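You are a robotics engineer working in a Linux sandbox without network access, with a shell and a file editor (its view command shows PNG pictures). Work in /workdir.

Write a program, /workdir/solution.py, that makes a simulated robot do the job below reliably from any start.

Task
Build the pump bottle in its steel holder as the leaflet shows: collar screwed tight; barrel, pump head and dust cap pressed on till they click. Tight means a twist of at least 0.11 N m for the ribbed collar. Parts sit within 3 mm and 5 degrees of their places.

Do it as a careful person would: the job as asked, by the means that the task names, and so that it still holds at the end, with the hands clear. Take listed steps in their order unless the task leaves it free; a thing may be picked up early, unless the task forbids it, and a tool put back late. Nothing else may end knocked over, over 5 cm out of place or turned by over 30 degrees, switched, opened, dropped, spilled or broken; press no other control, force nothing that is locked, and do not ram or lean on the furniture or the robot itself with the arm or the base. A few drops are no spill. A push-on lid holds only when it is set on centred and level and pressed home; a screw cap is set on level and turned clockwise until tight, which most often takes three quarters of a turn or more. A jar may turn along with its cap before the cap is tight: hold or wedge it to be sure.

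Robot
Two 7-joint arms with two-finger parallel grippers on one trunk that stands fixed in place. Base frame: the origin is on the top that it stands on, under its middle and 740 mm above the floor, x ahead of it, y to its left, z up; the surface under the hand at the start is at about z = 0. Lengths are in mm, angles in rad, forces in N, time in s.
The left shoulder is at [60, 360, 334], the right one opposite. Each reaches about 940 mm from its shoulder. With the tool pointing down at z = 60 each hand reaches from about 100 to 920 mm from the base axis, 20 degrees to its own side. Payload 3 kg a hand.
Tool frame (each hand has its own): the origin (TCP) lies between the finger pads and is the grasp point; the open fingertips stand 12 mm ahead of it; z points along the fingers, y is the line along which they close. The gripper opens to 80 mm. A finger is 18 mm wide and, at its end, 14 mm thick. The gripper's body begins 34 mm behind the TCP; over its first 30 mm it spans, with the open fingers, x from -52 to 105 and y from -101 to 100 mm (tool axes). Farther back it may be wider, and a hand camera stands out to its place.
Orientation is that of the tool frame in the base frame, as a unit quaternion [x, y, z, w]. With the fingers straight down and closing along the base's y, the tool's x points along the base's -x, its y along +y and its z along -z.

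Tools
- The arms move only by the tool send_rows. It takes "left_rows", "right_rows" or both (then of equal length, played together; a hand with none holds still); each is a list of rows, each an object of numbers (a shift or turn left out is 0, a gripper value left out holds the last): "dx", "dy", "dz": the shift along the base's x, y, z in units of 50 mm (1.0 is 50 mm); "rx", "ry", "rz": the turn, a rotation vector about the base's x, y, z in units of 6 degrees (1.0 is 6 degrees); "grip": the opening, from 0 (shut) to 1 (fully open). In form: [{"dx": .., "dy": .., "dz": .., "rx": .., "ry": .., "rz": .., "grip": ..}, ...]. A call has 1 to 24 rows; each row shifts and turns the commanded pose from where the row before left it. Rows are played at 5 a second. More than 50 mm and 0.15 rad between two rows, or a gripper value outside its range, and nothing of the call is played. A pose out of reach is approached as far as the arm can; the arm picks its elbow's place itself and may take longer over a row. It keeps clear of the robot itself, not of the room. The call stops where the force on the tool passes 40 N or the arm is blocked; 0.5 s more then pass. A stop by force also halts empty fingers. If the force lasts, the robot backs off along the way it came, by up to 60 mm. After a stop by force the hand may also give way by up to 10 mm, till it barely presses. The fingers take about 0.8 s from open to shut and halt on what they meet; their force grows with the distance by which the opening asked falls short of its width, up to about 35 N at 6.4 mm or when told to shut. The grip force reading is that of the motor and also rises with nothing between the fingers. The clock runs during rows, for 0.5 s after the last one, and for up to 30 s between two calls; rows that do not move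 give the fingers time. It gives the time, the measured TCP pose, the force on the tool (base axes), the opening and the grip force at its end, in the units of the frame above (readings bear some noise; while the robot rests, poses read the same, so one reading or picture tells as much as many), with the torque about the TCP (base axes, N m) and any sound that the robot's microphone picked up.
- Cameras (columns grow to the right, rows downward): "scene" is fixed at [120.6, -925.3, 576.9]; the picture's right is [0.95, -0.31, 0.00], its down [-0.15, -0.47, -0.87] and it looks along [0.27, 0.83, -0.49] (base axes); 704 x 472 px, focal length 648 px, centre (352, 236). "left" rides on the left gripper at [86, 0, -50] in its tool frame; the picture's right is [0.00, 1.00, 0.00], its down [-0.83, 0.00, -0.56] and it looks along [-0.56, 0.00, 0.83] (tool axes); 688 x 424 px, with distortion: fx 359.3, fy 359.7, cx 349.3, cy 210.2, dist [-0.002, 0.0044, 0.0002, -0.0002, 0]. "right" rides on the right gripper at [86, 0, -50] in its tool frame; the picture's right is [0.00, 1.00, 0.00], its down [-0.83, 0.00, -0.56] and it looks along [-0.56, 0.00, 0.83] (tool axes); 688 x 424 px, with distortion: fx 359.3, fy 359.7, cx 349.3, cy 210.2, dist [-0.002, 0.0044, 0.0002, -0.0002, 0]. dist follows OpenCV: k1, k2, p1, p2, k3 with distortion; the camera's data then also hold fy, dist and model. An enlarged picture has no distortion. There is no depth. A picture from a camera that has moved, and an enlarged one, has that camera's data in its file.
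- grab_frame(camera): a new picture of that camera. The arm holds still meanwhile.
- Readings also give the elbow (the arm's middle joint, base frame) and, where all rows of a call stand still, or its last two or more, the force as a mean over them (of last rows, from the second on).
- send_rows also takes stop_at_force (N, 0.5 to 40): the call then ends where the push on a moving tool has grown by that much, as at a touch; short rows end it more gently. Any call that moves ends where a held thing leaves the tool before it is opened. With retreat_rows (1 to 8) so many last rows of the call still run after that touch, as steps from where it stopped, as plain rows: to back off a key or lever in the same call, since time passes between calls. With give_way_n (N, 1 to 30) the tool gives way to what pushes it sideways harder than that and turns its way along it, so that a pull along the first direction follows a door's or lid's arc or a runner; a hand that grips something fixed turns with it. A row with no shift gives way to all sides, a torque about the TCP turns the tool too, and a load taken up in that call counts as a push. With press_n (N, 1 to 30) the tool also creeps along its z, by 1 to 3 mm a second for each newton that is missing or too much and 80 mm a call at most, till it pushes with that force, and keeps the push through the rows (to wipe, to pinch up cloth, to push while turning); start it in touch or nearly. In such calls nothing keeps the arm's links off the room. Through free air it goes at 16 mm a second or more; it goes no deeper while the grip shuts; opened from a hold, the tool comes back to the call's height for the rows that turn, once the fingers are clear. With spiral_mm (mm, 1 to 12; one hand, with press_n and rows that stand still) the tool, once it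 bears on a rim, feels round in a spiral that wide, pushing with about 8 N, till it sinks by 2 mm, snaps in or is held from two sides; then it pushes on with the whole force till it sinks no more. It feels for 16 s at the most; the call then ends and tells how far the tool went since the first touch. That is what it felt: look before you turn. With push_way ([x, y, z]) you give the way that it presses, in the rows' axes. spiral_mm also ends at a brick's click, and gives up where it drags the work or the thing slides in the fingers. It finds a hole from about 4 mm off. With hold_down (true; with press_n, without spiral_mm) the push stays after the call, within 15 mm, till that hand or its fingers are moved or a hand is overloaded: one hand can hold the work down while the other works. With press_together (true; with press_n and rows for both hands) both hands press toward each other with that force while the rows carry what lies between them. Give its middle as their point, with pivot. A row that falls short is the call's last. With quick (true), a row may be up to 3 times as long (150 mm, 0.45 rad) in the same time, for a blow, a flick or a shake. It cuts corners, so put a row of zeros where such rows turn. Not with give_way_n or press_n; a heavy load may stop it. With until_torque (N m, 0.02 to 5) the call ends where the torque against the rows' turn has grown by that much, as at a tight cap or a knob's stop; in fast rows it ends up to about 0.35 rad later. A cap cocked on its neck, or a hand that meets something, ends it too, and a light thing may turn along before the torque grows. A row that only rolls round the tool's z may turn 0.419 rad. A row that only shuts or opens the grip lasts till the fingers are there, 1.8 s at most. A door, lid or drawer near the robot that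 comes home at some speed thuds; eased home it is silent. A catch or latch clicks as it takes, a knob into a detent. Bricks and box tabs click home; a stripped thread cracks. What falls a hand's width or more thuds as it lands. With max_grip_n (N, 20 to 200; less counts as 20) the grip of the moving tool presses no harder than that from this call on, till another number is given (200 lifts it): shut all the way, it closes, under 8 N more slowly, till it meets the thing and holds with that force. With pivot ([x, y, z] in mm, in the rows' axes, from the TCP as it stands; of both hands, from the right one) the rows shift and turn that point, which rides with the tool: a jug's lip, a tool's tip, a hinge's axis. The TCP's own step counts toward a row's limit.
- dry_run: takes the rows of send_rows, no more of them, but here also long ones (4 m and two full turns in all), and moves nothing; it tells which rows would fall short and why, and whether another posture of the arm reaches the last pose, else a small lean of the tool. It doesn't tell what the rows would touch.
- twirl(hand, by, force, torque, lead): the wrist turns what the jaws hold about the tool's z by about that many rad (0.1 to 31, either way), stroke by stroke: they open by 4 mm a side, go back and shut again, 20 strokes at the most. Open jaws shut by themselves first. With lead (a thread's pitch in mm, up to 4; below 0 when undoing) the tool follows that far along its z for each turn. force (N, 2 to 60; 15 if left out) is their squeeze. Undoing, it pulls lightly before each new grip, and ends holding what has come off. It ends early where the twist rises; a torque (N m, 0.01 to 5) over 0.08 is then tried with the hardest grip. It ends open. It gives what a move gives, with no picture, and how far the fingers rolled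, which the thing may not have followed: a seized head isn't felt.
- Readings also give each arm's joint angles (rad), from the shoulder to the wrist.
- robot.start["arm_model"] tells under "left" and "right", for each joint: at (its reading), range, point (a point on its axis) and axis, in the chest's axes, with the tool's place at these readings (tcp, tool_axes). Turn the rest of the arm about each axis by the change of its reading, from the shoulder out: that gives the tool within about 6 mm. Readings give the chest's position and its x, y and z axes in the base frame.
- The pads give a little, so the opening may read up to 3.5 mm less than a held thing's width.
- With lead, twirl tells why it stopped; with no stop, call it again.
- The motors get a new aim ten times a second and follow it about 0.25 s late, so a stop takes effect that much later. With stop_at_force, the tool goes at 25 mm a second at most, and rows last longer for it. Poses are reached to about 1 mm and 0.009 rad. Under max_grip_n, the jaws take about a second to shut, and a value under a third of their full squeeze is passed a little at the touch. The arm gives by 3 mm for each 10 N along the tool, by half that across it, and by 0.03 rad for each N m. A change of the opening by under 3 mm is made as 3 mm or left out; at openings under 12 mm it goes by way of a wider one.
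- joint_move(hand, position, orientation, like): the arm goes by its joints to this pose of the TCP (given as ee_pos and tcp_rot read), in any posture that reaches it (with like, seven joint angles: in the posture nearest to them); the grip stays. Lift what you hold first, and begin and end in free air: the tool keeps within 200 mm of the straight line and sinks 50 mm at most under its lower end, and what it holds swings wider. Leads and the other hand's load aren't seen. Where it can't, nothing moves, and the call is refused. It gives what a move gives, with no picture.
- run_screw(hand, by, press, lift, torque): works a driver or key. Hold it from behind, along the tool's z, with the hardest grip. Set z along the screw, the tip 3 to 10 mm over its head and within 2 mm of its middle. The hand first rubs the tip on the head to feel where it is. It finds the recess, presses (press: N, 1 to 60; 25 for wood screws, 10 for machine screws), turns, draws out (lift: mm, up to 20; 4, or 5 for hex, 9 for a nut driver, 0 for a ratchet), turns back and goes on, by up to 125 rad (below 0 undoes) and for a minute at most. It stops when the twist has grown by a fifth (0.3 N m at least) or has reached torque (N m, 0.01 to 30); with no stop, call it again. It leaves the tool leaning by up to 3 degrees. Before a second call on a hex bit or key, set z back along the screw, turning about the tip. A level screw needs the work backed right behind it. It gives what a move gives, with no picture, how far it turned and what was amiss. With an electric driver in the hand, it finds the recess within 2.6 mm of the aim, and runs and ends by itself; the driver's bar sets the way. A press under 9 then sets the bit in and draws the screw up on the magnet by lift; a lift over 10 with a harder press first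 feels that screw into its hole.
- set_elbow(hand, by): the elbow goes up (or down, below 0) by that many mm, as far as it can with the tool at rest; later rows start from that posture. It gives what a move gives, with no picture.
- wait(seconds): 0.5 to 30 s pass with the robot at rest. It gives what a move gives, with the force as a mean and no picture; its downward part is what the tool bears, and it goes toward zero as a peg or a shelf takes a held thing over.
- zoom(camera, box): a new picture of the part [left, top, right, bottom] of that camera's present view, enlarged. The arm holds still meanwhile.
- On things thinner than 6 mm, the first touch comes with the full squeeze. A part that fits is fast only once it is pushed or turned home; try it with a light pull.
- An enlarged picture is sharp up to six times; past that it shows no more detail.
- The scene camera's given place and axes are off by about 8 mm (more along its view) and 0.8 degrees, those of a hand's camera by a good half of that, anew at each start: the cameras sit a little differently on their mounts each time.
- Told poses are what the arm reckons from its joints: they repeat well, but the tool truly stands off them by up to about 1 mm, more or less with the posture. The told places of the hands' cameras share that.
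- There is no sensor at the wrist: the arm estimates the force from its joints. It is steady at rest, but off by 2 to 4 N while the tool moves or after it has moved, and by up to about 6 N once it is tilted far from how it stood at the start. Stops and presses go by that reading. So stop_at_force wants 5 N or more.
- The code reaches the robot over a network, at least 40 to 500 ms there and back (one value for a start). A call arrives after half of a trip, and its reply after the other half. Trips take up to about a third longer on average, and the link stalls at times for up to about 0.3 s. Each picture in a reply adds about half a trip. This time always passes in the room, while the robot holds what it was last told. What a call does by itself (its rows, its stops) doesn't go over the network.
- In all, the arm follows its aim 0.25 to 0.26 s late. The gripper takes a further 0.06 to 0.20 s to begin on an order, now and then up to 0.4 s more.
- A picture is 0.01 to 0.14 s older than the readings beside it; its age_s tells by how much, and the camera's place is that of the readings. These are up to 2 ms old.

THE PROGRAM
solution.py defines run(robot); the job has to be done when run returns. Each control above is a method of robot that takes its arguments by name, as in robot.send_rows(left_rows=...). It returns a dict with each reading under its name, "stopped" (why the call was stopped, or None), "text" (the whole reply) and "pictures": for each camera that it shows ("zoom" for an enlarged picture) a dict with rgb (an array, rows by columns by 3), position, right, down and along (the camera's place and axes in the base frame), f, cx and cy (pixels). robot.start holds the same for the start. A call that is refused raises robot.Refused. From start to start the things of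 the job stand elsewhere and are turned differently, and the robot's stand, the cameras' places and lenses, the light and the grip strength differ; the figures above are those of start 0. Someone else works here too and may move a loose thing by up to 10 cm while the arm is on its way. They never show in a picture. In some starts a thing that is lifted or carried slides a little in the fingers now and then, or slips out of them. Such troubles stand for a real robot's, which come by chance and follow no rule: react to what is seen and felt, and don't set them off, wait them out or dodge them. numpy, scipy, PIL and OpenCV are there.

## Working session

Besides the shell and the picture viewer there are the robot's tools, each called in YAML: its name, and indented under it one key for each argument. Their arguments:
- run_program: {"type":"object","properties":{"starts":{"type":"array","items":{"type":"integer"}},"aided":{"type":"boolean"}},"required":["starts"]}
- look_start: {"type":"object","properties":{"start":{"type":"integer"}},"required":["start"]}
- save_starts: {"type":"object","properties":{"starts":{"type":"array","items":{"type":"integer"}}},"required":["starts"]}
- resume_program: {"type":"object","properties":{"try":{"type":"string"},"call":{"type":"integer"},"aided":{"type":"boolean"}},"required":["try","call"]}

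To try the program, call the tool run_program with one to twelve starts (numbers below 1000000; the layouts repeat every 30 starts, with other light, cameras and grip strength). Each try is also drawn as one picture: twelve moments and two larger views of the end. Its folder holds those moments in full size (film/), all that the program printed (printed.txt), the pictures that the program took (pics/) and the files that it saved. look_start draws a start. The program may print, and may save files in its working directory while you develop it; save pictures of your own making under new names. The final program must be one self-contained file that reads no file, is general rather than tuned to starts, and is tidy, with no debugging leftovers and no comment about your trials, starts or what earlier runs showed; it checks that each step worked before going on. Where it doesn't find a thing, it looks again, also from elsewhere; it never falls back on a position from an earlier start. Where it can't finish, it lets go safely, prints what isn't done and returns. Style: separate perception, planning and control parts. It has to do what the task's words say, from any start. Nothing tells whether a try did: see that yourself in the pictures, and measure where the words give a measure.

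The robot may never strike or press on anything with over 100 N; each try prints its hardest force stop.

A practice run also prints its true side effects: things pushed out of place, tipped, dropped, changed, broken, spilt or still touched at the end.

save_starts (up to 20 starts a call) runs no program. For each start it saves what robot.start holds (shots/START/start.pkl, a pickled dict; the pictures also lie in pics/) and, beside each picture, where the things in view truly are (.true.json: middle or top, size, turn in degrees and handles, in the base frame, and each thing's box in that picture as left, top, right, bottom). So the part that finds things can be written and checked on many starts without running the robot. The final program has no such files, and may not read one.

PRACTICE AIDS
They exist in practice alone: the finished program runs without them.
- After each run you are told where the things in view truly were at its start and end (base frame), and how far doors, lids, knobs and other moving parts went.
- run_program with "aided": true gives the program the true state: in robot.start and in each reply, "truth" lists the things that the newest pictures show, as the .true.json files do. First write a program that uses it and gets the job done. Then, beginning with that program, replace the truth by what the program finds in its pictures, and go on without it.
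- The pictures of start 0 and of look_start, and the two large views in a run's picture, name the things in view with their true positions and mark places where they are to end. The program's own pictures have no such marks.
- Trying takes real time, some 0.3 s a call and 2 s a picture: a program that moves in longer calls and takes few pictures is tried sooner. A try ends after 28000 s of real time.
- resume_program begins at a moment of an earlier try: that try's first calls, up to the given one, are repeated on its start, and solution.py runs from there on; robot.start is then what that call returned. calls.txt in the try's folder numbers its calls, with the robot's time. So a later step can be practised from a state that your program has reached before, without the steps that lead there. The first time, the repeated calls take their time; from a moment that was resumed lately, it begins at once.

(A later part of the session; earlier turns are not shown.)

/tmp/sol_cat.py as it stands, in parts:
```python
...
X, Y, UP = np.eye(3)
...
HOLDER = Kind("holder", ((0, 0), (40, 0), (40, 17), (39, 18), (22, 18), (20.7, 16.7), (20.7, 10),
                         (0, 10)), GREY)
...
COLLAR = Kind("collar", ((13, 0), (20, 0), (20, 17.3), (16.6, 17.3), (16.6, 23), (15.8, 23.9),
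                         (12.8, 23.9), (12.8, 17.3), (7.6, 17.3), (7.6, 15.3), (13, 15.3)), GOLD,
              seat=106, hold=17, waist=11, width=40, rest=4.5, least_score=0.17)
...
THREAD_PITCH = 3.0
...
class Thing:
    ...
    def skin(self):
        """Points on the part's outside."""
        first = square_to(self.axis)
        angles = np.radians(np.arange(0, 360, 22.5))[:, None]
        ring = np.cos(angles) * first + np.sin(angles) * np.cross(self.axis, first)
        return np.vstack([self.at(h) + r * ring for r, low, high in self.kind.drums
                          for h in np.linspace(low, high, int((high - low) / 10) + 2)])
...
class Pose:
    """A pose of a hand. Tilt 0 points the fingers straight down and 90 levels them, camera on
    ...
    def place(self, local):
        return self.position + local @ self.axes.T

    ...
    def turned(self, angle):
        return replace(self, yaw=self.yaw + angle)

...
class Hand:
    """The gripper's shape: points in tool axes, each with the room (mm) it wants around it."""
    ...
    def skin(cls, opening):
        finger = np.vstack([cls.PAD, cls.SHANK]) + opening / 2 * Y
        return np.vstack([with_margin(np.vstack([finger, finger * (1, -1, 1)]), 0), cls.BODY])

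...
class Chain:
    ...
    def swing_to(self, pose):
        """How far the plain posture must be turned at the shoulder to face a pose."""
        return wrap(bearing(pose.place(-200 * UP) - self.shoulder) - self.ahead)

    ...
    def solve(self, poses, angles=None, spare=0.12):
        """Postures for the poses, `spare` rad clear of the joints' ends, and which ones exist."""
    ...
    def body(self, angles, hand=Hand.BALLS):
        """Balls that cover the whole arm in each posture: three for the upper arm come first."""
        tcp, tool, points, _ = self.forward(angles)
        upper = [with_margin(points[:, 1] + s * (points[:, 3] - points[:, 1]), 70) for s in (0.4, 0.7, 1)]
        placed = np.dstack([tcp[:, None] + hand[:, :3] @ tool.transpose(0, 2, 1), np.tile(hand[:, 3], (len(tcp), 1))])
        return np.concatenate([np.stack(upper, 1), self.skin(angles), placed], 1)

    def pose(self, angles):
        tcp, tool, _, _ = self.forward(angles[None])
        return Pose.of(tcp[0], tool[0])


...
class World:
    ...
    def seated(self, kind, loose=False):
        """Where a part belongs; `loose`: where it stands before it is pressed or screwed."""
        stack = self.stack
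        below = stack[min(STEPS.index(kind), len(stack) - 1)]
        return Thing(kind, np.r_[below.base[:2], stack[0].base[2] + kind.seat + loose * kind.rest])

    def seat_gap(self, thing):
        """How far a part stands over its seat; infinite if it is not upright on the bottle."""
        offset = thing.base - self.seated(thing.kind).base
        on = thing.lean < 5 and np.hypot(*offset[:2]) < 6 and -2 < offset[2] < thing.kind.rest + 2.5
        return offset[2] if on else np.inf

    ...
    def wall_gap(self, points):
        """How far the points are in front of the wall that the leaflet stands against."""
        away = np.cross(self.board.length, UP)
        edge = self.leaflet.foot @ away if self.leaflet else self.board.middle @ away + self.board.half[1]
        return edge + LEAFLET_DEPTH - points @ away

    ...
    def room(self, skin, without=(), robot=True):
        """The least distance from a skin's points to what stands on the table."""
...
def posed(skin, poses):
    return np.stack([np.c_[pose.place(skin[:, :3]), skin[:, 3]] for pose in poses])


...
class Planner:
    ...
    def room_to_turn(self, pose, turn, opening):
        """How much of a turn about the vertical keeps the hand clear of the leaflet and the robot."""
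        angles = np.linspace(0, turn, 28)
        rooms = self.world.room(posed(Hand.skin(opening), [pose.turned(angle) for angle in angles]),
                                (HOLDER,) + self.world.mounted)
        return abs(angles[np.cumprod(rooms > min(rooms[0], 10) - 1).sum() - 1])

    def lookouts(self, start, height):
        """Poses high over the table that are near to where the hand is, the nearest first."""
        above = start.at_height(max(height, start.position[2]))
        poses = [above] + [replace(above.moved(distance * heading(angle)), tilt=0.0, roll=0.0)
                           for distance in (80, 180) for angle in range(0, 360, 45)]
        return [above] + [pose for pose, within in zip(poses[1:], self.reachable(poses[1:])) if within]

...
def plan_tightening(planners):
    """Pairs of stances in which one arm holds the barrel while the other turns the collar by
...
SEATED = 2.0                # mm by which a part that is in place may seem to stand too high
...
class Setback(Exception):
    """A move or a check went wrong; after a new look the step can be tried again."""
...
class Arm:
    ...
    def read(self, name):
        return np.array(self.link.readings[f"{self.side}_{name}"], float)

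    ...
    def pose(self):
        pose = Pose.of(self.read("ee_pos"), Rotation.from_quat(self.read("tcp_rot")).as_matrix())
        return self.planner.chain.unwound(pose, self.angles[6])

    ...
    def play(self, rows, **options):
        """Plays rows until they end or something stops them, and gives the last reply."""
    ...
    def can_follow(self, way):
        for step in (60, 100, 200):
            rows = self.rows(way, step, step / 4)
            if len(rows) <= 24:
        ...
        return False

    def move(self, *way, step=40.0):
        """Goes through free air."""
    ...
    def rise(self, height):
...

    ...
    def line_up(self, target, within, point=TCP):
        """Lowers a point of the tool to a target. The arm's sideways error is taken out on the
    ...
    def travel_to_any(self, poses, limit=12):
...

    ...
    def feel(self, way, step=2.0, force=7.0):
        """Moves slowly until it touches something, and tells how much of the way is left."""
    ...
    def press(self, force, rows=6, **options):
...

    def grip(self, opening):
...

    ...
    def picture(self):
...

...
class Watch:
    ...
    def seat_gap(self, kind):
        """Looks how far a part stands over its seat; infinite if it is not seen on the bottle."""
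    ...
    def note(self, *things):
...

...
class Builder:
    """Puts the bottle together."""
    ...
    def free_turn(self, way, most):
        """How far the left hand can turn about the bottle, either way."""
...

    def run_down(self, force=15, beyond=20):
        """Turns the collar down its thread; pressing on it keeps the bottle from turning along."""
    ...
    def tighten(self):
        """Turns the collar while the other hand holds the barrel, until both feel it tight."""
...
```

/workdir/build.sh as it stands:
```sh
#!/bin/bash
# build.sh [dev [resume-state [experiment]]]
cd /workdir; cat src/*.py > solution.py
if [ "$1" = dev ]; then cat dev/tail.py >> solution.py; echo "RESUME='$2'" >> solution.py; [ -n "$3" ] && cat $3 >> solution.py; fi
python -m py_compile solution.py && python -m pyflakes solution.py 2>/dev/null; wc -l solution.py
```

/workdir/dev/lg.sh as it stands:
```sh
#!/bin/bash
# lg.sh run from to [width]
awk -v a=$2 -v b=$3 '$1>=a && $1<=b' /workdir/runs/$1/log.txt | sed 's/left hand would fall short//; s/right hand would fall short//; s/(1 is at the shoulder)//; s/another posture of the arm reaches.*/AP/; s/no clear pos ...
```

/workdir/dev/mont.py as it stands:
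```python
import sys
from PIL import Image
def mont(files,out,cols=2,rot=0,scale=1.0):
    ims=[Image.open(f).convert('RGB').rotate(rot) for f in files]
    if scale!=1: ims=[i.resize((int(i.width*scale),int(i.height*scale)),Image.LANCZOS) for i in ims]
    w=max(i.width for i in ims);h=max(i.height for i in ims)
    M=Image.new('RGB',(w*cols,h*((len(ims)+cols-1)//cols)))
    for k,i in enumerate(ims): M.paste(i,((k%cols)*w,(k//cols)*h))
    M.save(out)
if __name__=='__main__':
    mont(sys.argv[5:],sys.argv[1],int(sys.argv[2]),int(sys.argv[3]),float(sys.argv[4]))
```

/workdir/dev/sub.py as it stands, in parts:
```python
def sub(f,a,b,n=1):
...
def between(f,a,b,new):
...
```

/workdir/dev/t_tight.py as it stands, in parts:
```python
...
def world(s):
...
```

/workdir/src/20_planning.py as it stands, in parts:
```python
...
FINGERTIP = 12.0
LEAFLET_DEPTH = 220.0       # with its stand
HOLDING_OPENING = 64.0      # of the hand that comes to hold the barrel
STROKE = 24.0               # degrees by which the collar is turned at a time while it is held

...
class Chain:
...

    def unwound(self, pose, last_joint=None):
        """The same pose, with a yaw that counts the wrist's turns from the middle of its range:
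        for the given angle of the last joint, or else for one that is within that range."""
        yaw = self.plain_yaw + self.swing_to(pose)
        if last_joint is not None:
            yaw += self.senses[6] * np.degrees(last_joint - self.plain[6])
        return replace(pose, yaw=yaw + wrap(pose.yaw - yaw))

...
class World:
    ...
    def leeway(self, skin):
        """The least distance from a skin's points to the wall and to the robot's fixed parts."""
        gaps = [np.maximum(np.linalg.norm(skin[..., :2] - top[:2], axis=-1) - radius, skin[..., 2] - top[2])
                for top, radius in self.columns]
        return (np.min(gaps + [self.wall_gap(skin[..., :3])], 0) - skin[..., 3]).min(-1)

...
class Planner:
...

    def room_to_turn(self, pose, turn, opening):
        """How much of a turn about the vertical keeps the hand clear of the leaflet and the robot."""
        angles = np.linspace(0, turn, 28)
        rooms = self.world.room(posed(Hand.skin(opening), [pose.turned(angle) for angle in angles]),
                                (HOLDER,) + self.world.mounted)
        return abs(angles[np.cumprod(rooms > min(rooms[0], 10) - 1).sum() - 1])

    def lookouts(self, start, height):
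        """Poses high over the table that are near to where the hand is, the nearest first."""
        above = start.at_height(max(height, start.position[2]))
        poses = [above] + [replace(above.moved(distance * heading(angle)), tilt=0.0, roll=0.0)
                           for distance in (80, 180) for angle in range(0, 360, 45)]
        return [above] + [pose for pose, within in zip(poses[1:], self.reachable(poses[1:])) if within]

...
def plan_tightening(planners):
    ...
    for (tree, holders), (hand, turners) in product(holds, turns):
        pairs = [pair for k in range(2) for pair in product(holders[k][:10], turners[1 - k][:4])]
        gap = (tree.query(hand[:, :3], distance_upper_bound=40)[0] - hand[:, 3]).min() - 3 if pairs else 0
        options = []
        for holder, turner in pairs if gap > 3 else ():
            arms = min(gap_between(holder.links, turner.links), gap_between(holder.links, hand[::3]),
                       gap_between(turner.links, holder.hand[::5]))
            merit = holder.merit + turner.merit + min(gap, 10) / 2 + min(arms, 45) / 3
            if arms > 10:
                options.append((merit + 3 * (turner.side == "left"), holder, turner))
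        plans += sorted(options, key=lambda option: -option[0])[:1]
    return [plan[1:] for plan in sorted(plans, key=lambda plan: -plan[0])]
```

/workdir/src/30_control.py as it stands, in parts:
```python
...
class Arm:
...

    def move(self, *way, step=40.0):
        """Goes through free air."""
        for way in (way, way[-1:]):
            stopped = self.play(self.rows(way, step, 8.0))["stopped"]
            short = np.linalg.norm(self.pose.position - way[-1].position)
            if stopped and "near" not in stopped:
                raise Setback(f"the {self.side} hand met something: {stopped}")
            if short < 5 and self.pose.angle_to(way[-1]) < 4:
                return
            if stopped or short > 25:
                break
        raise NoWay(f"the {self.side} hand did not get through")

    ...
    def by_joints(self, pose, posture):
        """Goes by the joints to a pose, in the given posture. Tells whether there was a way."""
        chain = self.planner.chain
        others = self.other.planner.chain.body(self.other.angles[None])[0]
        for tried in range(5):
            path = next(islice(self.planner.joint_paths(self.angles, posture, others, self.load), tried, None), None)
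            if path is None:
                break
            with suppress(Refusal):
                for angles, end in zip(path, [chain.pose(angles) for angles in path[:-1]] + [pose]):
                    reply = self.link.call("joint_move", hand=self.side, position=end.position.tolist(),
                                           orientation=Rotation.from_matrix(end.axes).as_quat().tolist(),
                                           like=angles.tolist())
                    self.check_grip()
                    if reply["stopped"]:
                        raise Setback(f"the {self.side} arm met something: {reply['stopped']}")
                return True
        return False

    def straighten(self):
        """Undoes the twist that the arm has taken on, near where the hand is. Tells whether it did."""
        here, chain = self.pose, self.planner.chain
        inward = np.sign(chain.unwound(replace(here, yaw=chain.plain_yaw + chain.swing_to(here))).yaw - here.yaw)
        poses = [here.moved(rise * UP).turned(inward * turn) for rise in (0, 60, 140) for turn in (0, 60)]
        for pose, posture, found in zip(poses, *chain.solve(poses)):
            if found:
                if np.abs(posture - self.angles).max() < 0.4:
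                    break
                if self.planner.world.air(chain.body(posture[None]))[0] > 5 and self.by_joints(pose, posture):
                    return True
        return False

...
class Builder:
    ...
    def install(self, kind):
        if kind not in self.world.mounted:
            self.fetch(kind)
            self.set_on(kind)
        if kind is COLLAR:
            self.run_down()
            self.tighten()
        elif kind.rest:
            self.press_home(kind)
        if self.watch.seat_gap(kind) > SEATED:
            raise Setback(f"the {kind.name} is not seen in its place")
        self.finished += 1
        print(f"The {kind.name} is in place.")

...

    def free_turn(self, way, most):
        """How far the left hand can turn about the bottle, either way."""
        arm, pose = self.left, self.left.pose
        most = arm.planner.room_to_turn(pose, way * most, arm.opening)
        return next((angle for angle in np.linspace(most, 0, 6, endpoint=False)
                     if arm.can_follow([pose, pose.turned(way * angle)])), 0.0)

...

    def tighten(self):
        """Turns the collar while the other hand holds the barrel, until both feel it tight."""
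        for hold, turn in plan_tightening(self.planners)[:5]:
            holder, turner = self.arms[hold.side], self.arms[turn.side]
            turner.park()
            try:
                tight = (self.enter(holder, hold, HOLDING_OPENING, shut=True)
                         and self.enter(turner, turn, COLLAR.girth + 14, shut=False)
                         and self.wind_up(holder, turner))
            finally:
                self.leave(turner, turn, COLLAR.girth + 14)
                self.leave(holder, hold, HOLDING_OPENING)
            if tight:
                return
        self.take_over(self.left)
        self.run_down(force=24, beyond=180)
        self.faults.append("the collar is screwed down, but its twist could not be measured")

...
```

View /tmp/m.png

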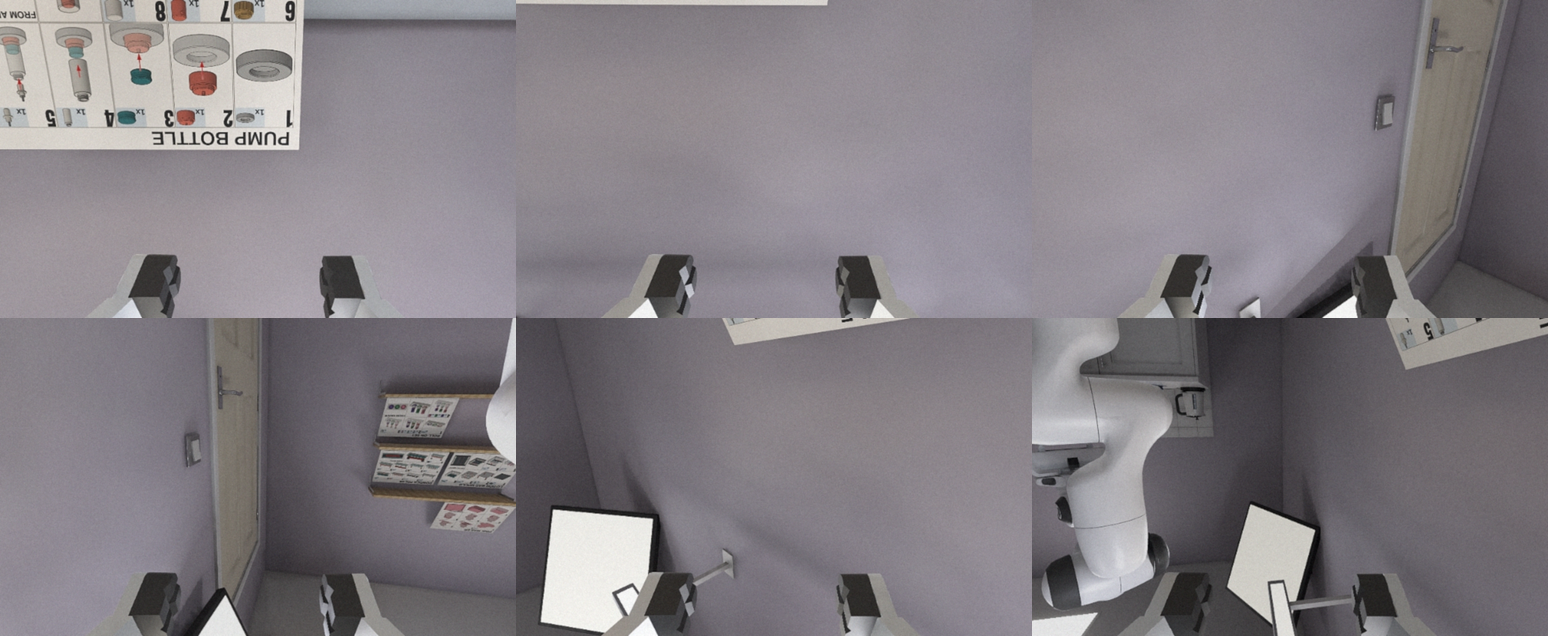

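```bash
cd /workdir && cat > dev/x_room.py <<'E'
def build(self):
    arm=self.left; arm.rise(110)
    arm.move(Pose(np.array([230.,0,380]),-60)); arm.move(Pose(np.array([250.,100,400]),0,-40))
    for p,yaw,tilt in (((380,100,400),0,-115),((480,0,380),-30,-125),((480,300,380),-30,-125),((480,300,380),10,-125),((480,500,380),10,-125),((480,-100,380),-60,-125)):
        with suppress(Setback):
            arm.move(Pose(np.array(p,float),yaw,tilt))
        arm.picture(); print(arm.pose.position,arm.pose.yaw,arm.pose.tilt)
Builder.build=build
E
./build.sh dev /workdir/runs/032_start16/state_tighten_345.pkl dev/x_room.py; cd dev; python - <<'E'
from t_tight import *
W,ch=world(16); c=ch['left']
for p,y,t,r in (((425.1,223.2,539.3),-44.6,-11.1,-3.7),((449.2,183.7,544.1),-54,-15.2,4.1),((466.6,46.1,549.1),-67.6,-21.9,21.5),((193.9,-232.7,700.4),-135.8,-19.5,57.3),((330,-170,480),0,25,0),((330,100,480),20,25,0),((430,360,420),0,0,0)):
    q,ok=c.solve([Pose(np.array(p),y,t,r)]); b=c.body(q)[0]; k=np.argsort(-b[:,2]-b[:,3])[:2]; print(p,ok,b[k].round(),(b[k,2]+b[k,3]).round())
E
```

```text
2176 solution.py
(425.1, 223.2, 539.3) [ True] [[401. 271. 798.  55.]
 [407. 259. 735.  55.]] [853. 790.]
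(449.2, 183.7, 544.1) [ True] [[394. 229. 799.  55.]
 [407. 218. 736.  55.]] [854. 791.]
(466.6, 46.1, 549.1) [ True] [[346. 103. 778.  55.]
 [375.  89. 722.  55.]] [833. 777.]
(193.9, -232.7, 700.4) [ True] [[ 111.  -20.  835.   55.]
 [ 168. -144.  800.   58.]] [890. 858.]
(330, -170, 480) [ True] [[ 442. -170.  720.   55.]
 [ 375.  -95.  687.   60.]] [775. 747.]
(330, 100, 480) [ True] [[435. 138. 720.  55.]
 [343. 179. 690.  60.]] [775. 750.]
(430, 360, 420) [ True] [[430. 360. 685.  55.]
 [-51. 360. 641.  70.]] [740. 711.]
```

resume_program:
  try: "032_start16"
  call: 345
  aided: true

```text
start 16: the program ran to its end; ended at 444 s after 15 calls; force stops 0; side effects: none; picture: runs/036_start16/film.png
truly, at the start (base frame, mm): steel bottle holder middle [180.0, -223.0, 18.0], turned 170.0 degrees; bottle foot middle [275.0, -169.0, 24.0], turned -65.0 degrees; piston middle [157.0, -60.0, 16.0], turned -42.0 degrees; pump middle [222.0, -144.0, 32.0], turned -74.0 degrees; frosted barrel middle [341.0, -132.0, 29.0], turned 176.0 degrees; ribbed collar middle [264.0, -241.0, 21.0], turned -104.0 degrees; pump head middle [402.0, -15.0, 22.0], turned -55.0 degrees; dust cap middle [356.0, -269.0, 27.0], turned -52.0 degrees; pump bottle leaflet middle [534.0, -53.0, 133.0], turned -89.0 degrees; pump kit board middle [287.0, -70.0, 12.0], turned -90.0 degrees
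truly, at the end (base frame, mm): steel bottle holder middle [180.0, -224.0, 18.0], turned 170.0 degrees; bottle foot middle [181.0, -223.0, 34.0], turned -73.0 degrees; piston middle [181.0, -223.0, 50.0], turned -171.0 degrees; pump middle [181.0, -224.0, 130.0], turned -113.0 degrees; frosted barrel middle [181.0, -223.0, 82.0], turned 3.0 degrees; ribbed collar middle [181.0, -223.0, 128.0], turned -162.0 degrees; pump head middle [402.0, -15.0, 22.0], turned -55.0 degrees; dust cap middle [356.0, -269.0, 27.0], turned -52.0 degrees; pump bottle leaflet middle [534.0, -53.0, 133.0], turned -89.0 degrees; pump kit board middle [287.0, -70.0, 12.0], turned -90.0 degrees
end call 360 clock 444.4 real 10 think 0 rss 110
```

```bash
cd /workdir && cut -c1-100 runs/036_start16/out.txt; ls runs/036_start16/pics/*left.png | tail -6; python dev/mont.py /tmp/m.png 3 0 0.75 $(ls runs/036_start16/pics/*left.png | tail -6)
```

```text
[379.8  99.4 399.3] -0.12368942541614558 -114.65323688120094
[391.5  89.4 396.6] -3.5590526533544846 -115.82916642627333
[394.8  99.8 395.7] -4.641460115882822 -115.92559719831993
[398.8 109.8 395.6] -3.5721702660963217 -116.09696480534144
[399.2 118.4 394.6] -2.6491774711130915 -116.09342790195812
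[399.9 114.7 395.3] -3.0724854887843662 -115.85027696173708
end call 360 clock 444.4 real 10 think 0 rss 110
runs/036_start16/pics/393_left.png
runs/036_start16/pics/395_left.png
runs/036_start16/pics/397_left.png
runs/036_start16/pics/399_left.png
runs/036_start16/pics/401_left.png
runs/036_start16/pics/403_left.png
```

View /tmp/m.png

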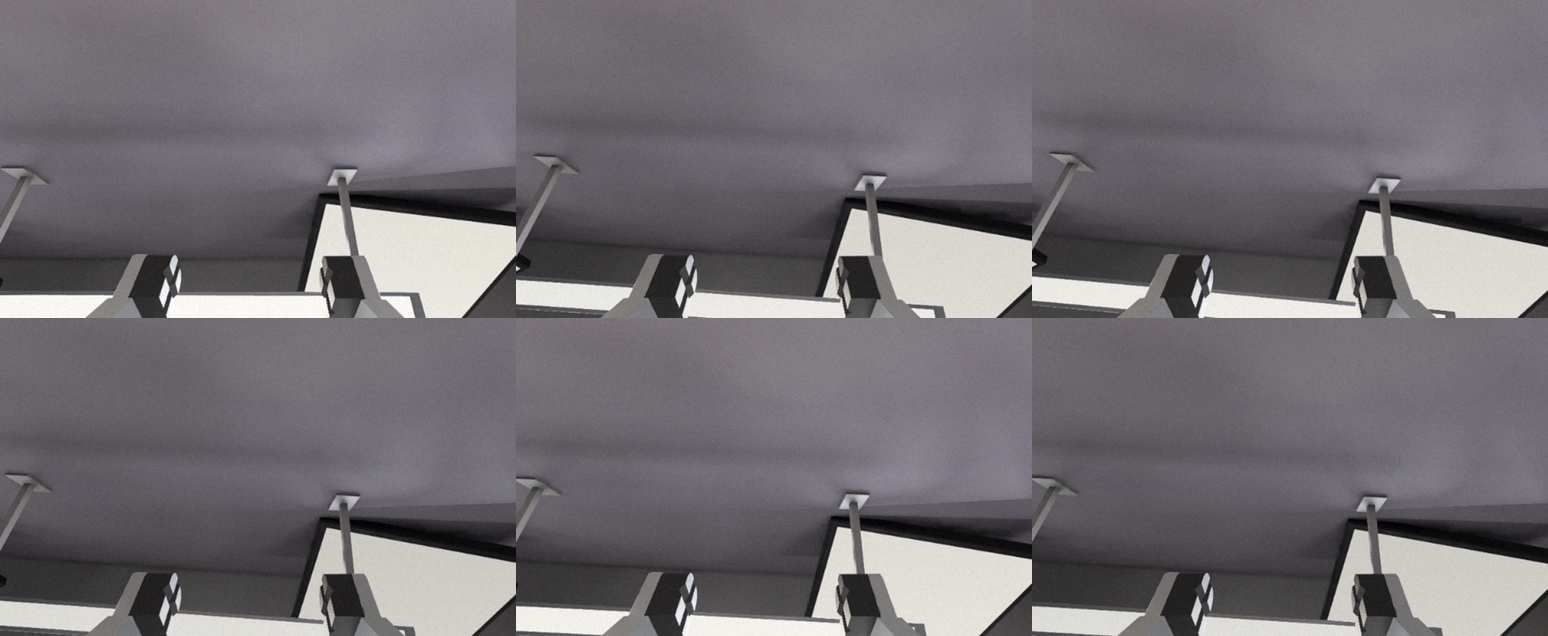

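```bash
cd /workdir && dev/lg.sh 034_start16 426 449 200 | cut -c1-200; grep stroke runs/032_start16/out.txt; for r in 031_start2 031_start5 031_start82 031_start18 032_start12 032_start7 032_start13 032_start25 032_start14; do echo -n "$r: "; grep stroke runs/$r/out.txt | awk '{printf "%d ",$3}'; grep twist runs/$r/out.txt | sed 's/.*twist \[\([^]]*\)\].*/\1/' | awk '{printf "%d/%d ",$1*100,$2*100}' | cut -c1-420; echo; done
```

```text
426   joint_move right 0 [ 237.4 -701.8 222.4] -37.8 31.8 9.0 [-0.7, -0.6, -0.6] 63.8 q-1.8,0.0,0.8,2.3,-0.1,1.4,-0.4 ['hardest press of base, trunk or arm so far:33 N']
427   joint_move right 0 [-214.6 -752.7 419.9] -125.0 0.2 0.2 [-0.8, 0.4, 0.9] 63.8 q-2.2,-0.3,0.0,2.1,0.0,1.3,-0.0 ['hardest press of base, trunk or arm so far:33 N']
428   dry_run left 14 [430.1 360.3 419.8] 0.3 0.0 -0.1 [0.0, -1.4, -1.8] 54.2
429   sr left 19 [ 178.9 -225.4 176.5] -0.0 0.0 0.3 [-0.3, -0.7, -0.9] 54.2 q0.6,0.5,0.8,2.0,-0.5,0.8,1.7 ['hardest press of base, trunk or arm so far:33 N']
430   sr left 1 [ 181.5 -223.6 172.5] 0.0 -0.1 0.2 [1.1, -1.4, -2.3] 54.2 q0.6,0.5,0.8,2.0,-0.5,0.8,1.7 ['hardest press of base, trunk or arm so far:33 N']
431   sr left 2 [ 179.8 -225.1 168.3] 0.0 -0.1 0.2 [2.2, 0.4, -1.2] 54.2 q0.6,0.5,0.8,2.0,-0.5,0.8,1.7 ['hardest press of base, trunk or arm so far:33 N']
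432   sr left 2 [ 179.6 -224.3 163.7] 0.0 -0.1 0.2 [-0.2, -1.0, -1.0] 54.2 q0.6,0.5,0.8,2.0,-0.5,0.8,1.7 ['hardest press of base, trunk or arm so far:33 N']
433   dry_run left 3 [ 179.6 -224.3 163.7] 0.0 -0.1 0.2 [-0.2, -1.0, -1.0] 54.2
434   sr left 4 [ 179.5 -224.4 163.6] 20.3 -0.0 0.2 [0.4, -0.3, -2.4] 54.2 q0.7,0.5,0.7,2.0,-0.4,0.8,2.0 ['hardest press of base, trunk or arm so far:33 N']
435   sr left 7 {'F': 8.0} [ 180.5 -224.2 136.8] 20.0 -0.0 0.2 [0.2, -0.9, -0.8] 54.2 q0.8,0.5,0.6,2.0,-0.4,0.7,2.0 ['hardest press of base, trunk or arm so far:33 N']
436   dry_run left 2 [ 180.5 -224.2 136.8] 20.0 -0.0 0.2 [0.2, -0.9, -0.8] 54.2
437   sr left 1 [ 180.5 -224.2 136.9] 19.9 -0.0 0.2 [0.2, -1.1, -0.7] 39.4 q0.8,0.5,0.6,2.0,-0.4,0.7,2.0 ['hardest press of base, trunk or arm so far:33 N']
438   sr left 6 {'press_n': 24} [ 180.1 -227.4 133.2] 20.0 -0.1 -0.4 [-0.1, 2.8, 23.2] 39.4 q0.8,0.5,0.6,2.0,-0.4,0.7,2.0 ['hardest press of base, trunk or arm so far:33 N']
439   sr left 2 {'press_n': 24} [ 180. -227.3 133. ] 10.0 -0.2 -0.5 [-0.9, 0.2, 22.7] 39.4 q0.8,0.5,0.6,2.0,-0.4,0.7,1.8 ['hardest press of base, trunk or arm so far:33 N']
440   sr left 8 {'press_n': 2} [ 180.2 -225.5 133.5] 10.0 0.2 -0.4 [1.8, -2.5, 2.6] 39.4 q0.8,0.5,0.6,2.0,-0.4,0.7,1.8 ['hardest press of base, trunk or arm so far:33 N']
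441   sr left 1 [ 180.2 -224.2 133.6] 9.9 -0.1 -0.0 [0.3, -0.6, 3.6] 54.5 q0.8,0.5,0.6,2.0,-0.4,0.7,1.8 ['hardest press of base, trunk or arm so far:33 N']
442   dry_run left 2 [ 180.2 -224.2 133.6] 9.9 -0.1 -0.0 [0.3, -0.6, 3.6] 54.5
443   sr left 2 [ 180.2 -224.2 133.6] 9.9 -0.1 -0.0 [0.3, -0.7, 3.7] 54.5 q0.8,0.5,0.6,2.0,-0.4,0.7,1.8 ['hardest press of base, trunk or arm so far:33 N']
444   sr left 1 {'F': 8.0} [ 180.1 -224.1 135.6] 10.0 -0.2 0.2 [0.6, 1.0, -0.3] 54.5 q0.8,0.5,0.6,2.0,-0.4,0.7,1.8 ['hardest press of base, trunk or arm so far:33 N']
445   dry_run left 2 [ 180.1 -224.1 135.6] 10.0 -0.2 0.2 [0.6, 1.0, -0.3] 54.5
446   sr left 1 [ 180.1 -224.1 135.6] 10.0 -0.2 0.2 [0.7, 1.0, -0.3] 39.4 q0.8,0.5,0.6,2.0,-0.4,0.7,1.8 ['hardest press of base, trunk or arm so far:33 N']
447   sr left 6 {'press_n': 24} [ 180.5 -227.6 132.7] 9.9 -0.3 -0.3 [-0.3, 2.8, 24.9] 39.4 q0.8,0.5,0.6,2.0,-0.4,0.7,1.8 ['hardest press of base, trunk or arm so far:33 N']
448   sr left 1 {'press_n': 24} [ 180.5 -227.5 132.7] 9.9 -0.3 -0.4 [-0.1, 2.8, 24.6] 39.4 q0.8,0.5,0.6,2.0,-0.4,0.7,1.8 ['hardest press of base, trunk or arm so far:33 N']
449   sr left 8 {'press_n': 2} [ 180.3 -225.8 133.5] 9.9 -0.1 -0.2 [2.7, -2.5, 3.3] 39.4 q0.8,0.5,0.6,2.0,-0.4,0.7,1.8 ['hardest press of base, trunk or arm so far:33 N']
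    291 stroke 70.0 [ 180.8 -225.9  137.1] [-1.7  2.8 14.9]
    300 stroke 70.0 [ 180.  -226.2  136.6] [-1.5  2.4 15.5]
    309 stroke 70.0 [ 180.1 -225.5  136.3] [-2.   2.7 12.4]
    318 stroke 70.0 [ 179.8 -225.5  135.9] [-0.6  3.  13.2]
    327 stroke 70.0 [ 180.2 -225.4  134.6] [-0.4  1.4 13.8]
    336 stroke 70.0 [ 179.8 -225.7  134. ] [-2.   2.1 16.8]
031_start2: 270 270 20 2/24 13/24 0/13 4/10 12/9 17/12 7/17 8/13 13/14 17/14 17/14 20/21 8/20 7/18 28/48 

031_start5: 270 270 20 15/19 11/18 6/32 9/32 9/33 3/28 8/31 12/30 14/36 13/37 16/36 19/33 24/34 

031_start82: 270 270 20 17/6 15/1 17/2 23/-3 19/1 18/3 21/0 30/0 31/0 34/3 28/3 48/25 43/21 42/20 45/19 37/16 32/14 38/15 21/4 23/5 19/6 31/15 44/23 47/34 

031_start18: 270 270 20 -9/21 -3/22 8/26 15/26 21/25 15/26 0/25 0/28 -1/18 -2/18 -10/17 3/11 12/17 47/43 

032_start12: 270 270 20 19/4 21/8 18/7 20/8 24/8 22/8 21/10 20/9 16/10 19/10 19/9 15/10 14/8 18/10 32/22 27/14 23/11 18/9 22/12 26/26 35/28 44/36 

032_start7: 270 270 20 18/22 27/23 10/23 16/23 14/22 12/21 19/21 27/22 12/19 22/23 16/27 12/19 8/17 14/19 24/25 28/43 

032_start13: 270 270 20 16/16 28/16 26/12 11/10 14/12 6/13 7/14 15/21 13/20 14/20 16/18 19/26 33/55 

032_start25: 270 270 20 12/10 12/10 12/11 15/12 7/13 10/13 11/14 9/14 5/14 0/16 -1/13 -5/15 3/16 3/16 6/14 13/19 12/18 19/25 23/41 

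032_start14: 270 270 20 84 7/18 11/21 4/21 4/25 13/26 7/33 4/23 17/34 26/32 17/33 25/32 28/30 23/35 
```

```bash
cd /workdir && python - <<'E'
exec(open('dev/sub.py').read())
sub('p','''LEAFLET_DEPTH = 220.0       # with its stand
''','''LEAFLET_DEPTH = 220.0       # with its stand
CEILING = 820.0             # a lamp hangs over the table
''')
sub('p','''to the wall and to the robot's fixed parts."""''','''to the room and to the robot's fixed parts."""''')
sub('p','''np.min(gaps + [self.wall_gap(skin[..., :3])], 0)''','''np.min(gaps + [self.wall_gap(skin[..., :3]), CEILING - skin[..., 2]], 0)''')
sub('p','''    def unwound(self, pose, last_joint=None):''','''    def easy_yaw(self, pose):
        """The yaw at which the wrist is in the middle of its range at a pose's place."""
        return self.plain_yaw + self.swing_to(pose)

    def unwound(self, pose, last_joint=None):''')
sub('p','''        yaw = self.plain_yaw + self.swing_to(pose)
        if last''','''        yaw = self.easy_yaw(pose)
        if last''')
between('p','''    def room_to_turn(self''','''    def lookouts(''','''    def widest_arc(self, point, opening):
        """The least and the greatest yaw of the longest turn that the hand has room for on the bottle."""
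        yaws = self.chain.easy_yaw(Pose(point, 0.0)) + np.arange(-140, 141, 5)
        rooms = self.world.room(posed(Hand.skin(opening), [Pose(point, yaw) for yaw in yaws]),
                                (HOLDER,) + self.world.mounted)
        free = np.flatnonzero(rooms > min(rooms.max() - 6, 9))
        return yaws[max(np.split(free, np.flatnonzero(np.diff(free) > 1) + 1), key=len)[[0, -1]]]

''')
sub('p','if arms > 10:','if arms > 20:')
sub('c','''        inward = np.sign(chain.unwound(replace(here, yaw=chain.plain_yaw + chain.swing_to(here))).yaw - here.yaw)
''','''        inward = np.sign(chain.easy_yaw(here) - here.yaw)
''')
sub('c','for tried in range(5):','for tried in range(4):')
between('c','''    def free_turn(self''','''    def tighten(self''','''    def run_down(self, force, beyond):
        """Turns the collar down its thread, and on by `beyond` degrees. Pressing on it keeps the
        bottle from turning along."""
        arm, world = self.left, self.world
        seat, opening = world.seated(COLLAR).base, COLLAR.girth + 14
        left = 360 * (world.things[COLLAR].base[2] - seat[2]) / THREAD_PITCH + beyond
        least, most = arm.planner.widest_arc(seat + COLLAR.hold * UP, opening)
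        arm.grip(opening)
        arm.travel_to_any(Pose(seat + (COLLAR.hold + 45) * UP, yaw) for yaw in np.linspace(most, least, 5))
        arm.line_up(seat + (COLLAR.hold + 28) * UP, 0.6)
        for _ in range(16):
            if left < 5:
                break
            arm.move(arm.pose, arm.pose.turned(arm.free_turn(most - arm.pose.yaw)))
            grasp = seat + (COLLAR.hold + 2 + THREAD_PITCH * max(left - beyond, 0) / 360) * UP
            if arm.feel(grasp - arm.pose.position, step=4.0, force=8.0) > 3:
                raise Setback("the fingers met something beside the collar")
            stroke = arm.free_turn(-min(left, arm.pose.yaw - least))
            arm.grip(0)
            arm.press(force)
            count = int(abs(stroke) / 8) + 1
            arm.play([{"rz": stroke / count / 6}] * count, press_n=force)
            self.watch.note("stroke", stroke, arm.pose.position, arm.read("force"))
            arm.press(2, rows=8)
            arm.grip(opening)
            left += stroke
        arm.rise(50)
        if self.watch.seat_gap(COLLAR) > SEATED:
            raise Setback("the collar has not gone down its thread")

''')
sub('c','''    def move(self, *way, step=40.0):''','''    def free_turn(self, angle):
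        """How much of a turn about the vertical the arm can make."""
        return next((part for part in np.linspace(angle, 0, 8, endpoint=False)
                     if self.can_follow([self.pose, self.pose.turned(part)])), 0.0)

    def move(self, *way, step=40.0):''')
sub('c','''            self.run_down()
''','''            self.run_down(force=25, beyond=90)
''')
sub('c','self.run_down(force=24, beyond=180)','self.run_down(force=28, beyond=120)')
sub('c','plan_tightening(self.planners)[:5]','plan_tightening(self.planners)[:4]')
E
./build.sh dev
```

```text
2173 solution.py
```

run_program:
  starts: [9,27,16,14,1,3,17,20]
  aided: true

```text
start 9: the program ran to its end; ended at 851 s after 619 calls; force stops 0; side effects: none; picture: runs/037_start9/film.png
truly, at the start (base frame, mm): steel bottle holder middle [326.0, -225.0, 18.0], turned 144.0 degrees; bottle foot middle [313.0, -75.0, 24.0], turned 10.0 degrees; pump middle [283.0, -417.0, 32.0], turned 129.0 degrees; frosted barrel middle [402.0, -83.0, 29.0], turned -157.0 degrees; ribbed collar middle [366.0, -426.0, 21.0], turned -131.0 degrees; pump head middle [463.0, -218.0, 22.0], turned -47.0 degrees; dust cap middle [374.0, -317.0, 27.0], turned 13.0 degrees; pump bottle leaflet middle [635.0, -217.0, 133.0], turned -90.0 degrees; pump kit board middle [387.0, -220.0, 12.0], turned -90.0 degrees
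truly, at the end (base frame, mm): steel bottle holder middle [328.0, -227.0, 18.0], turned 143.0 degrees; bottle foot middle [328.0, -227.0, 34.0], turned -89.0 degrees; piston middle [327.0, -228.0, 50.0], turned -61.0 degrees; pump middle [327.0, -228.0, 130.0], turned 31.0 degrees; frosted barrel middle [328.0, -228.0, 82.0], turned -110.0 degrees; ribbed collar middle [328.0, -228.0, 127.0], turned -50.0 degrees; pump head middle [326.0, -229.0, 149.0], turned -47.0 degrees; dust cap middle [328.0, -228.0, 151.0], turned 13.0 degrees
Setback: the barrel has moved.
The bottle is built.
end call 619 clock 851.2 real 1040 think 155 rss 352

start 27: the program ran to its end; ended at 860 s after 639 calls; force stops 0; side effects: none; picture: runs/037_start27/film.png
truly, at the start (base frame, mm): steel bottle holder middle [347.0, -278.0, 18.0], turned -122.0 degrees; bottle foot middle [322.0, -131.0, 24.0], turned 125.0 degrees; piston middle [394.0, 26.0, 16.0], turned -36.0 degrees; pump middle [302.0, -402.0, 32.0], turned -4.0 degrees; frosted barrel middle [489.0, -161.0, 29.0], turned -176.0 degrees; ribbed collar middle [347.0, -425.0, 21.0], turned -90.0 degrees; pump head middle [424.0, -197.0, 22.0], turned -92.0 degrees; dust cap middle [411.0, -399.0, 27.0], turned 39.0 degrees; pump bottle leaflet middle [629.0, -220.0, 133.0], turned -90.0 degrees; pump kit board middle [387.0, -220.0, 12.0], turned -90.0 degrees
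truly, at the end (base frame, mm): steel bottle holder middle [348.0, -279.0, 18.0], turned -123.0 degrees; bottle foot middle [347.0, -279.0, 34.0], turned 36.0 degrees; piston middle [347.0, -280.0, 50.0], turned -127.0 degrees; pump middle [347.0, -280.0, 130.0], turned -95.0 degrees; frosted barrel middle [347.0, -279.0, 82.0], turned 3.0 degrees; ribbed collar middle [347.0, -279.0, 127.0], turned -5.0 degrees; pump head middle [346.0, -279.0, 150.0], turned -92.0 degrees; dust cap middle [347.0, -279.0, 151.0], turned 34.0 degrees
Setback: the barrel has left the fingers.
The bottle is built.
end call 639 clock 859.6 real 1080 think 176 rss 360

start 16: the program ran to its end; ended at 715 s after 544 calls; force stops 0; side effects: none; picture: runs/037_start16/film.png
truly, at the start (base frame, mm): steel bottle holder middle [180.0, -223.0, 18.0], turned 170.0 degrees; bottle foot middle [275.0, -169.0, 24.0], turned -65.0 degrees; piston middle [157.0, -60.0, 16.0], turned -42.0 degrees; pump middle [222.0, -144.0, 32.0], turned -74.0 degrees; frosted barrel middle [341.0, -132.0, 29.0], turned 176.0 degrees; ribbed collar middle [264.0, -241.0, 21.0], turned -104.0 degrees; pump head middle [402.0, -15.0, 22.0], turned -55.0 degrees; dust cap middle [356.0, -269.0, 27.0], turned -52.0 degrees; pump bottle leaflet middle [534.0, -53.0, 133.0], turned -89.0 degrees; pump kit board middle [287.0, -70.0, 12.0], turned -90.0 degrees
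truly, at the end (base frame, mm): steel bottle holder middle [180.0, -224.0, 18.0], turned 170.0 degrees; bottle foot middle [180.0, -225.0, 34.0], turned 73.0 degrees; piston middle [180.0, -225.0, 50.0], turned -28.0 degrees; pump middle [181.0, -225.0, 130.0], turned 33.0 degrees; frosted barrel middle [180.0, -225.0, 82.0], turned 128.0 degrees; ribbed collar middle [180.0, -225.0, 127.0], turned -147.0 degrees; pump head middle [180.0, -224.0, 149.0], turned -144.0 degrees; dust cap middle [180.0, -225.0, 151.0], turned -81.0 degrees
Not done: the collar is screwed down, but its twist could not be measured.
end call 536 clock 714.6 real 1079 think 135 rss 347

start 14: the program ran to its end; ended at 798 s after 602 calls; force stops 0; side effects: none; picture: runs/037_start14/film.png
truly, at the start (base frame, mm): steel bottle holder middle [187.0, -78.0, 18.0], turned 178.0 degrees; piston middle [174.0, 71.0, 16.0], turned 97.0 degrees; pump middle [301.0, -340.0, 32.0], turned 131.0 degrees; frosted barrel middle [375.0, -203.0, 29.0], turned -30.0 degrees; ribbed collar middle [270.0, -274.0, 21.0], turned -22.0 degrees; pump head middle [321.0, -86.0, 22.0], turned 102.0 degrees; dust cap middle [223.0, -340.0, 27.0], turned -58.0 degrees; pump bottle leaflet middle [529.0, -170.0, 133.0], turned -90.0 degrees; pump kit board middle [285.0, -163.0, 12.0], turned -91.0 degrees
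truly, at the end (base frame, mm): steel bottle holder middle [189.0, -81.0, 18.0], turned 178.0 degrees; bottle foot middle [189.0, -82.0, 34.0], turned -159.0 degrees; piston middle [189.0, -82.0, 50.0], turned -9.0 degrees; pump middle [189.0, -82.0, 130.0], turned 41.0 degrees; frosted barrel middle [189.0, -82.0, 82.0], turned 90.0 degrees; ribbed collar middle [189.0, -82.0, 127.0], turned 68.0 degrees; pump head middle [191.0, -82.0, 150.0], turned 103.0 degrees; dust cap middle [189.0, -82.0, 151.0], turned -59.0 degrees
The bottle is built.
end call 602 clock 797.6 real 1044 think 156 rss 348

start 1: the program ran to its end; ended at 1355 s after 922 calls; force stops 0; side effects: none; picture: runs/037_start1/film.png
truly, at the start (base frame, mm): steel bottle holder middle [281.0, -227.0, 18.0], turned 104.0 degrees; bottle foot middle [236.0, -135.0, 24.0], turned -134.0 degrees; piston middle [269.0, 17.0, 16.0], turned -56.0 degrees; pump middle [238.0, -305.0, 32.0], turned 152.0 degrees; frosted barrel middle [335.0, -116.0, 29.0], turned -85.0 degrees; ribbed collar middle [225.0, -412.0, 21.0], turned -3.0 degrees; pump head middle [399.0, -355.0, 22.0], turned 135.0 degrees; dust cap middle [326.0, -421.0, 27.0], turned -109.0 degrees; pump bottle leaflet middle [529.0, -220.0, 133.0], turned -90.0 degrees; pump kit board middle [287.0, -220.0, 12.0], turned -90.0 degrees
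truly, at the end (base frame, mm): steel bottle holder middle [281.0, -228.0, 18.0], turned 103.0 degrees; bottle foot middle [282.0, -229.0, 34.0], turned 139.0 degrees; piston middle [282.0, -228.0, 50.0], turned -144.0 degrees; frosted barrel middle [282.0, -229.0, 82.0], turned 6.0 degrees; ribbed collar middle [282.0, -229.0, 127.0], turned 83.0 degrees; pump head middle [283.0, -228.0, 149.0], turned 134.0 degrees; dust cap middle [282.0, -229.0, 151.0], turned -110.0 degrees
Setback: the foot has moved.
Setback: the barrel has left the fingers.
Setback: the left hand met something: stopped in row 2 (left hand): the held thing left the tool; the commanded pose is now the measured one.
Setback: the barrel has left the fingers.
Setback: the collar has left the fingers.
Setback: the cap has left the fingers.
The bottle is built.
end call 922 clock 1354.7 real 1444 think 249 rss 352

start 3: the program ran to its end; ended at 699 s after 511 calls; force stops 0; side effects: none; picture: runs/037_start3/film.png
truly, at the start (base frame, mm): steel bottle holder middle [363.0, -269.0, 18.0], turned 92.0 degrees; bottle foot middle [313.0, -96.0, 24.0], turned -112.0 degrees; piston middle [274.0, -272.0, 16.0], turned -63.0 degrees; pump middle [381.0, -85.0, 32.0], turned 98.0 degrees; frosted barrel middle [483.0, -269.0, 29.0], turned 40.0 degrees; ribbed collar middle [302.0, -166.0, 21.0], turned -81.0 degrees; pump head middle [411.0, -373.0, 22.0], turned -38.0 degrees; dust cap middle [326.0, -382.0, 27.0], turned -107.0 degrees; pump bottle leaflet middle [629.0, -220.0, 133.0], turned -90.0 degrees; pump kit board middle [387.0, -220.0, 12.0], turned -90.0 degrees
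truly, at the end (base frame, mm): steel bottle holder middle [364.0, -270.0, 18.0], turned 92.0 degrees; bottle foot middle [364.0, -271.0, 34.0], turned 160.0 degrees; piston middle [364.0, -271.0, 50.0], turned -151.0 degrees; pump middle [364.0, -270.0, 130.0], turned 9.0 degrees; frosted barrel middle [364.0, -271.0, 82.0], turned 18.0 degrees; ribbed collar middle [364.0, -271.0, 127.0], turned 12.0 degrees; pump head middle [363.0, -272.0, 149.0], turned -45.0 degrees; dust cap middle [364.0, -271.0, 151.0], turned -107.0 degrees
The bottle is built.
end call 511 clock 699.3 real 935 think 138 rss 358

start 17: the program ran to its end; ended at 832 s after 554 calls; force stops 0; side effects: none; picture: runs/037_start17/film.png
truly, at the start (base frame, mm): steel bottle holder middle [230.0, -189.0, 18.0], turned 63.0 degrees; bottle foot middle [360.0, -22.0, 24.0], turned -68.0 degrees; piston middle [433.0, 17.0, 16.0], turned -145.0 degrees; pump middle [323.0, -198.0, 32.0], turned -43.0 degrees; frosted barrel middle [401.0, -124.0, 29.0], turned -106.0 degrees; ribbed collar middle [234.0, -289.0, 21.0], turned 110.0 degrees; pump head middle [446.0, -340.0, 22.0], turned -147.0 degrees; dust cap middle [316.0, -284.0, 27.0], turned 105.0 degrees; pump bottle leaflet middle [579.0, -220.0, 133.0], turned -90.0 degrees; pump kit board middle [337.0, -220.0, 12.0], turned -90.0 degrees
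truly, at the end (base frame, mm): steel bottle holder middle [231.0, -191.0, 18.0], turned 63.0 degrees; bottle foot middle [231.0, -192.0, 34.0], turned -162.0 degrees; piston middle [231.0, -192.0, 50.0], turned 119.0 degrees; pump middle [231.0, -191.0, 130.0], turned -137.0 degrees; frosted barrel middle [232.0, -192.0, 82.0], turned 65.0 degrees; ribbed collar middle [232.0, -192.0, 127.0], turned -167.0 degrees; pump head middle [230.0, -191.0, 150.0], turned -115.0 degrees; dust cap middle [232.0, -192.0, 151.0], turned 105.0 degrees
The bottle is built.
end call 552 clock 832.4 real 1097 think 148 rss 349

start 20: the program ran to its end; ended at 1099 s after 756 calls; force stops 0; side effects: none; picture: runs/037_start20/film.png
truly, at the start (base frame, mm): steel bottle holder middle [233.0, -206.0, 18.0], turned 41.0 degrees; bottle foot middle [254.0, -101.0, 24.0], turned -105.0 degrees; piston middle [267.0, 45.0, 16.0], turned 149.0 degrees; pump middle [234.0, -345.0, 32.0], turned -74.0 degrees; frosted barrel middle [356.0, -30.0, 29.0], turned 66.0 degrees; ribbed collar middle [328.0, -327.0, 21.0], turned 127.0 degrees; pump head middle [416.0, -247.0, 22.0], turned 44.0 degrees; dust cap middle [392.0, -375.0, 27.0], turned -90.0 degrees; pump bottle leaflet middle [581.0, -210.0, 133.0], turned -90.0 degrees; pump kit board middle [337.0, -170.0, 12.0], turned -90.0 degrees
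truly, at the end (base frame, mm): steel bottle holder middle [233.0, -207.0, 18.0], turned 41.0 degrees; bottle foot middle [234.0, -208.0, 34.0], turned 161.0 degrees; piston middle [233.0, -207.0, 50.0], turned 24.0 degrees; frosted barrel middle [234.0, -208.0, 82.0], turned -3.0 degrees; ribbed collar middle [234.0, -208.0, 127.0], turned -144.0 degrees; pump head middle [235.0, -209.0, 150.0], turned 44.0 degrees; dust cap middle [234.0, -208.0, 151.0], turned -89.0 degrees
Setback: the left hand met something: stopped in row 2 (left hand): the held thing left the tool; the commanded pose is now the measured one.
Setback: the left hand met something: stopped in row 2 (left hand): the held thing left the tool; the commanded pose is now the measured one.
Setback: the cap has left the fingers.
The bottle is built.
end call 748 clock 1099.4 real 1309 think 193 rss 340
```

```bash
cd /workdir; for r in runs/037_*; do echo -n "$r: "; grep stroke $r/out.txt | awk '{printf "%d ",$3}'; grep twist $r/out.txt | sed 's/.*twist \[\([^]]*\)\].*/\1/' | awk '{printf "%d/%d ",$1*100,$2*100}' | cut -c1-300; echo; done; grep -c REFUSED runs/037_*/log.txt; grep -h '!!' runs/037_*/out.txt | cut -c1-120 | sed 's/!! [0-9]*//' | sort | uniq -c; grep -h "gap after\|  *[0-9]* gap" runs/037_*/out.txt | awk '$3+0>2.0 || /spiral/' | cut -c1-90
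```

```text
runs/037_start1: -280 -279 -70 28/38 

runs/037_start14: -280 -280 -69 23/19 60/31 71/56 

runs/037_start16: -80 -79 -79 -79 -80 -80 -79 -69 -80 -61 0/0 

runs/037_start17: -280 -279 -70 31/28 49/48 

runs/037_start20: -280 -279 -69 23/31 49/52 

runs/037_start27: -279 -279 -70 30/28 10/21 10/21 30/32 56/37 

runs/037_start3: -279 -280 -69 24/24 28/27 21/24 33/47 

runs/037_start9: -279 -279 -70 16/22 46/54 

runs/037_start1/log.txt:0
runs/037_start14/log.txt:0
runs/037_start16/log.txt:8
runs/037_start17/log.txt:2
runs/037_start20/log.txt:8
runs/037_start27/log.txt:0
runs/037_start3/log.txt:0
runs/037_start9/log.txt:0
      2     ['heard:thud']
    521 gap 3.7985628364716604 [-0.57 -0.39  3.8 ]
    523 gap after spiral 0.49837578299172947 [ 1.76 -1.26  0.5 ]
    75 gap 5.999714180816561 [ 0.25 -0.63  6.  ]
    77 gap after spiral -0.20052395499175546 [-0.24 -0.49 -0.2 ]
    414 gap 7.2000617690489435 [-0.06 -0.56  7.2 ]
    416 gap after spiral 0.699998486863123 [-0.61 -2.31  0.7 ]
```

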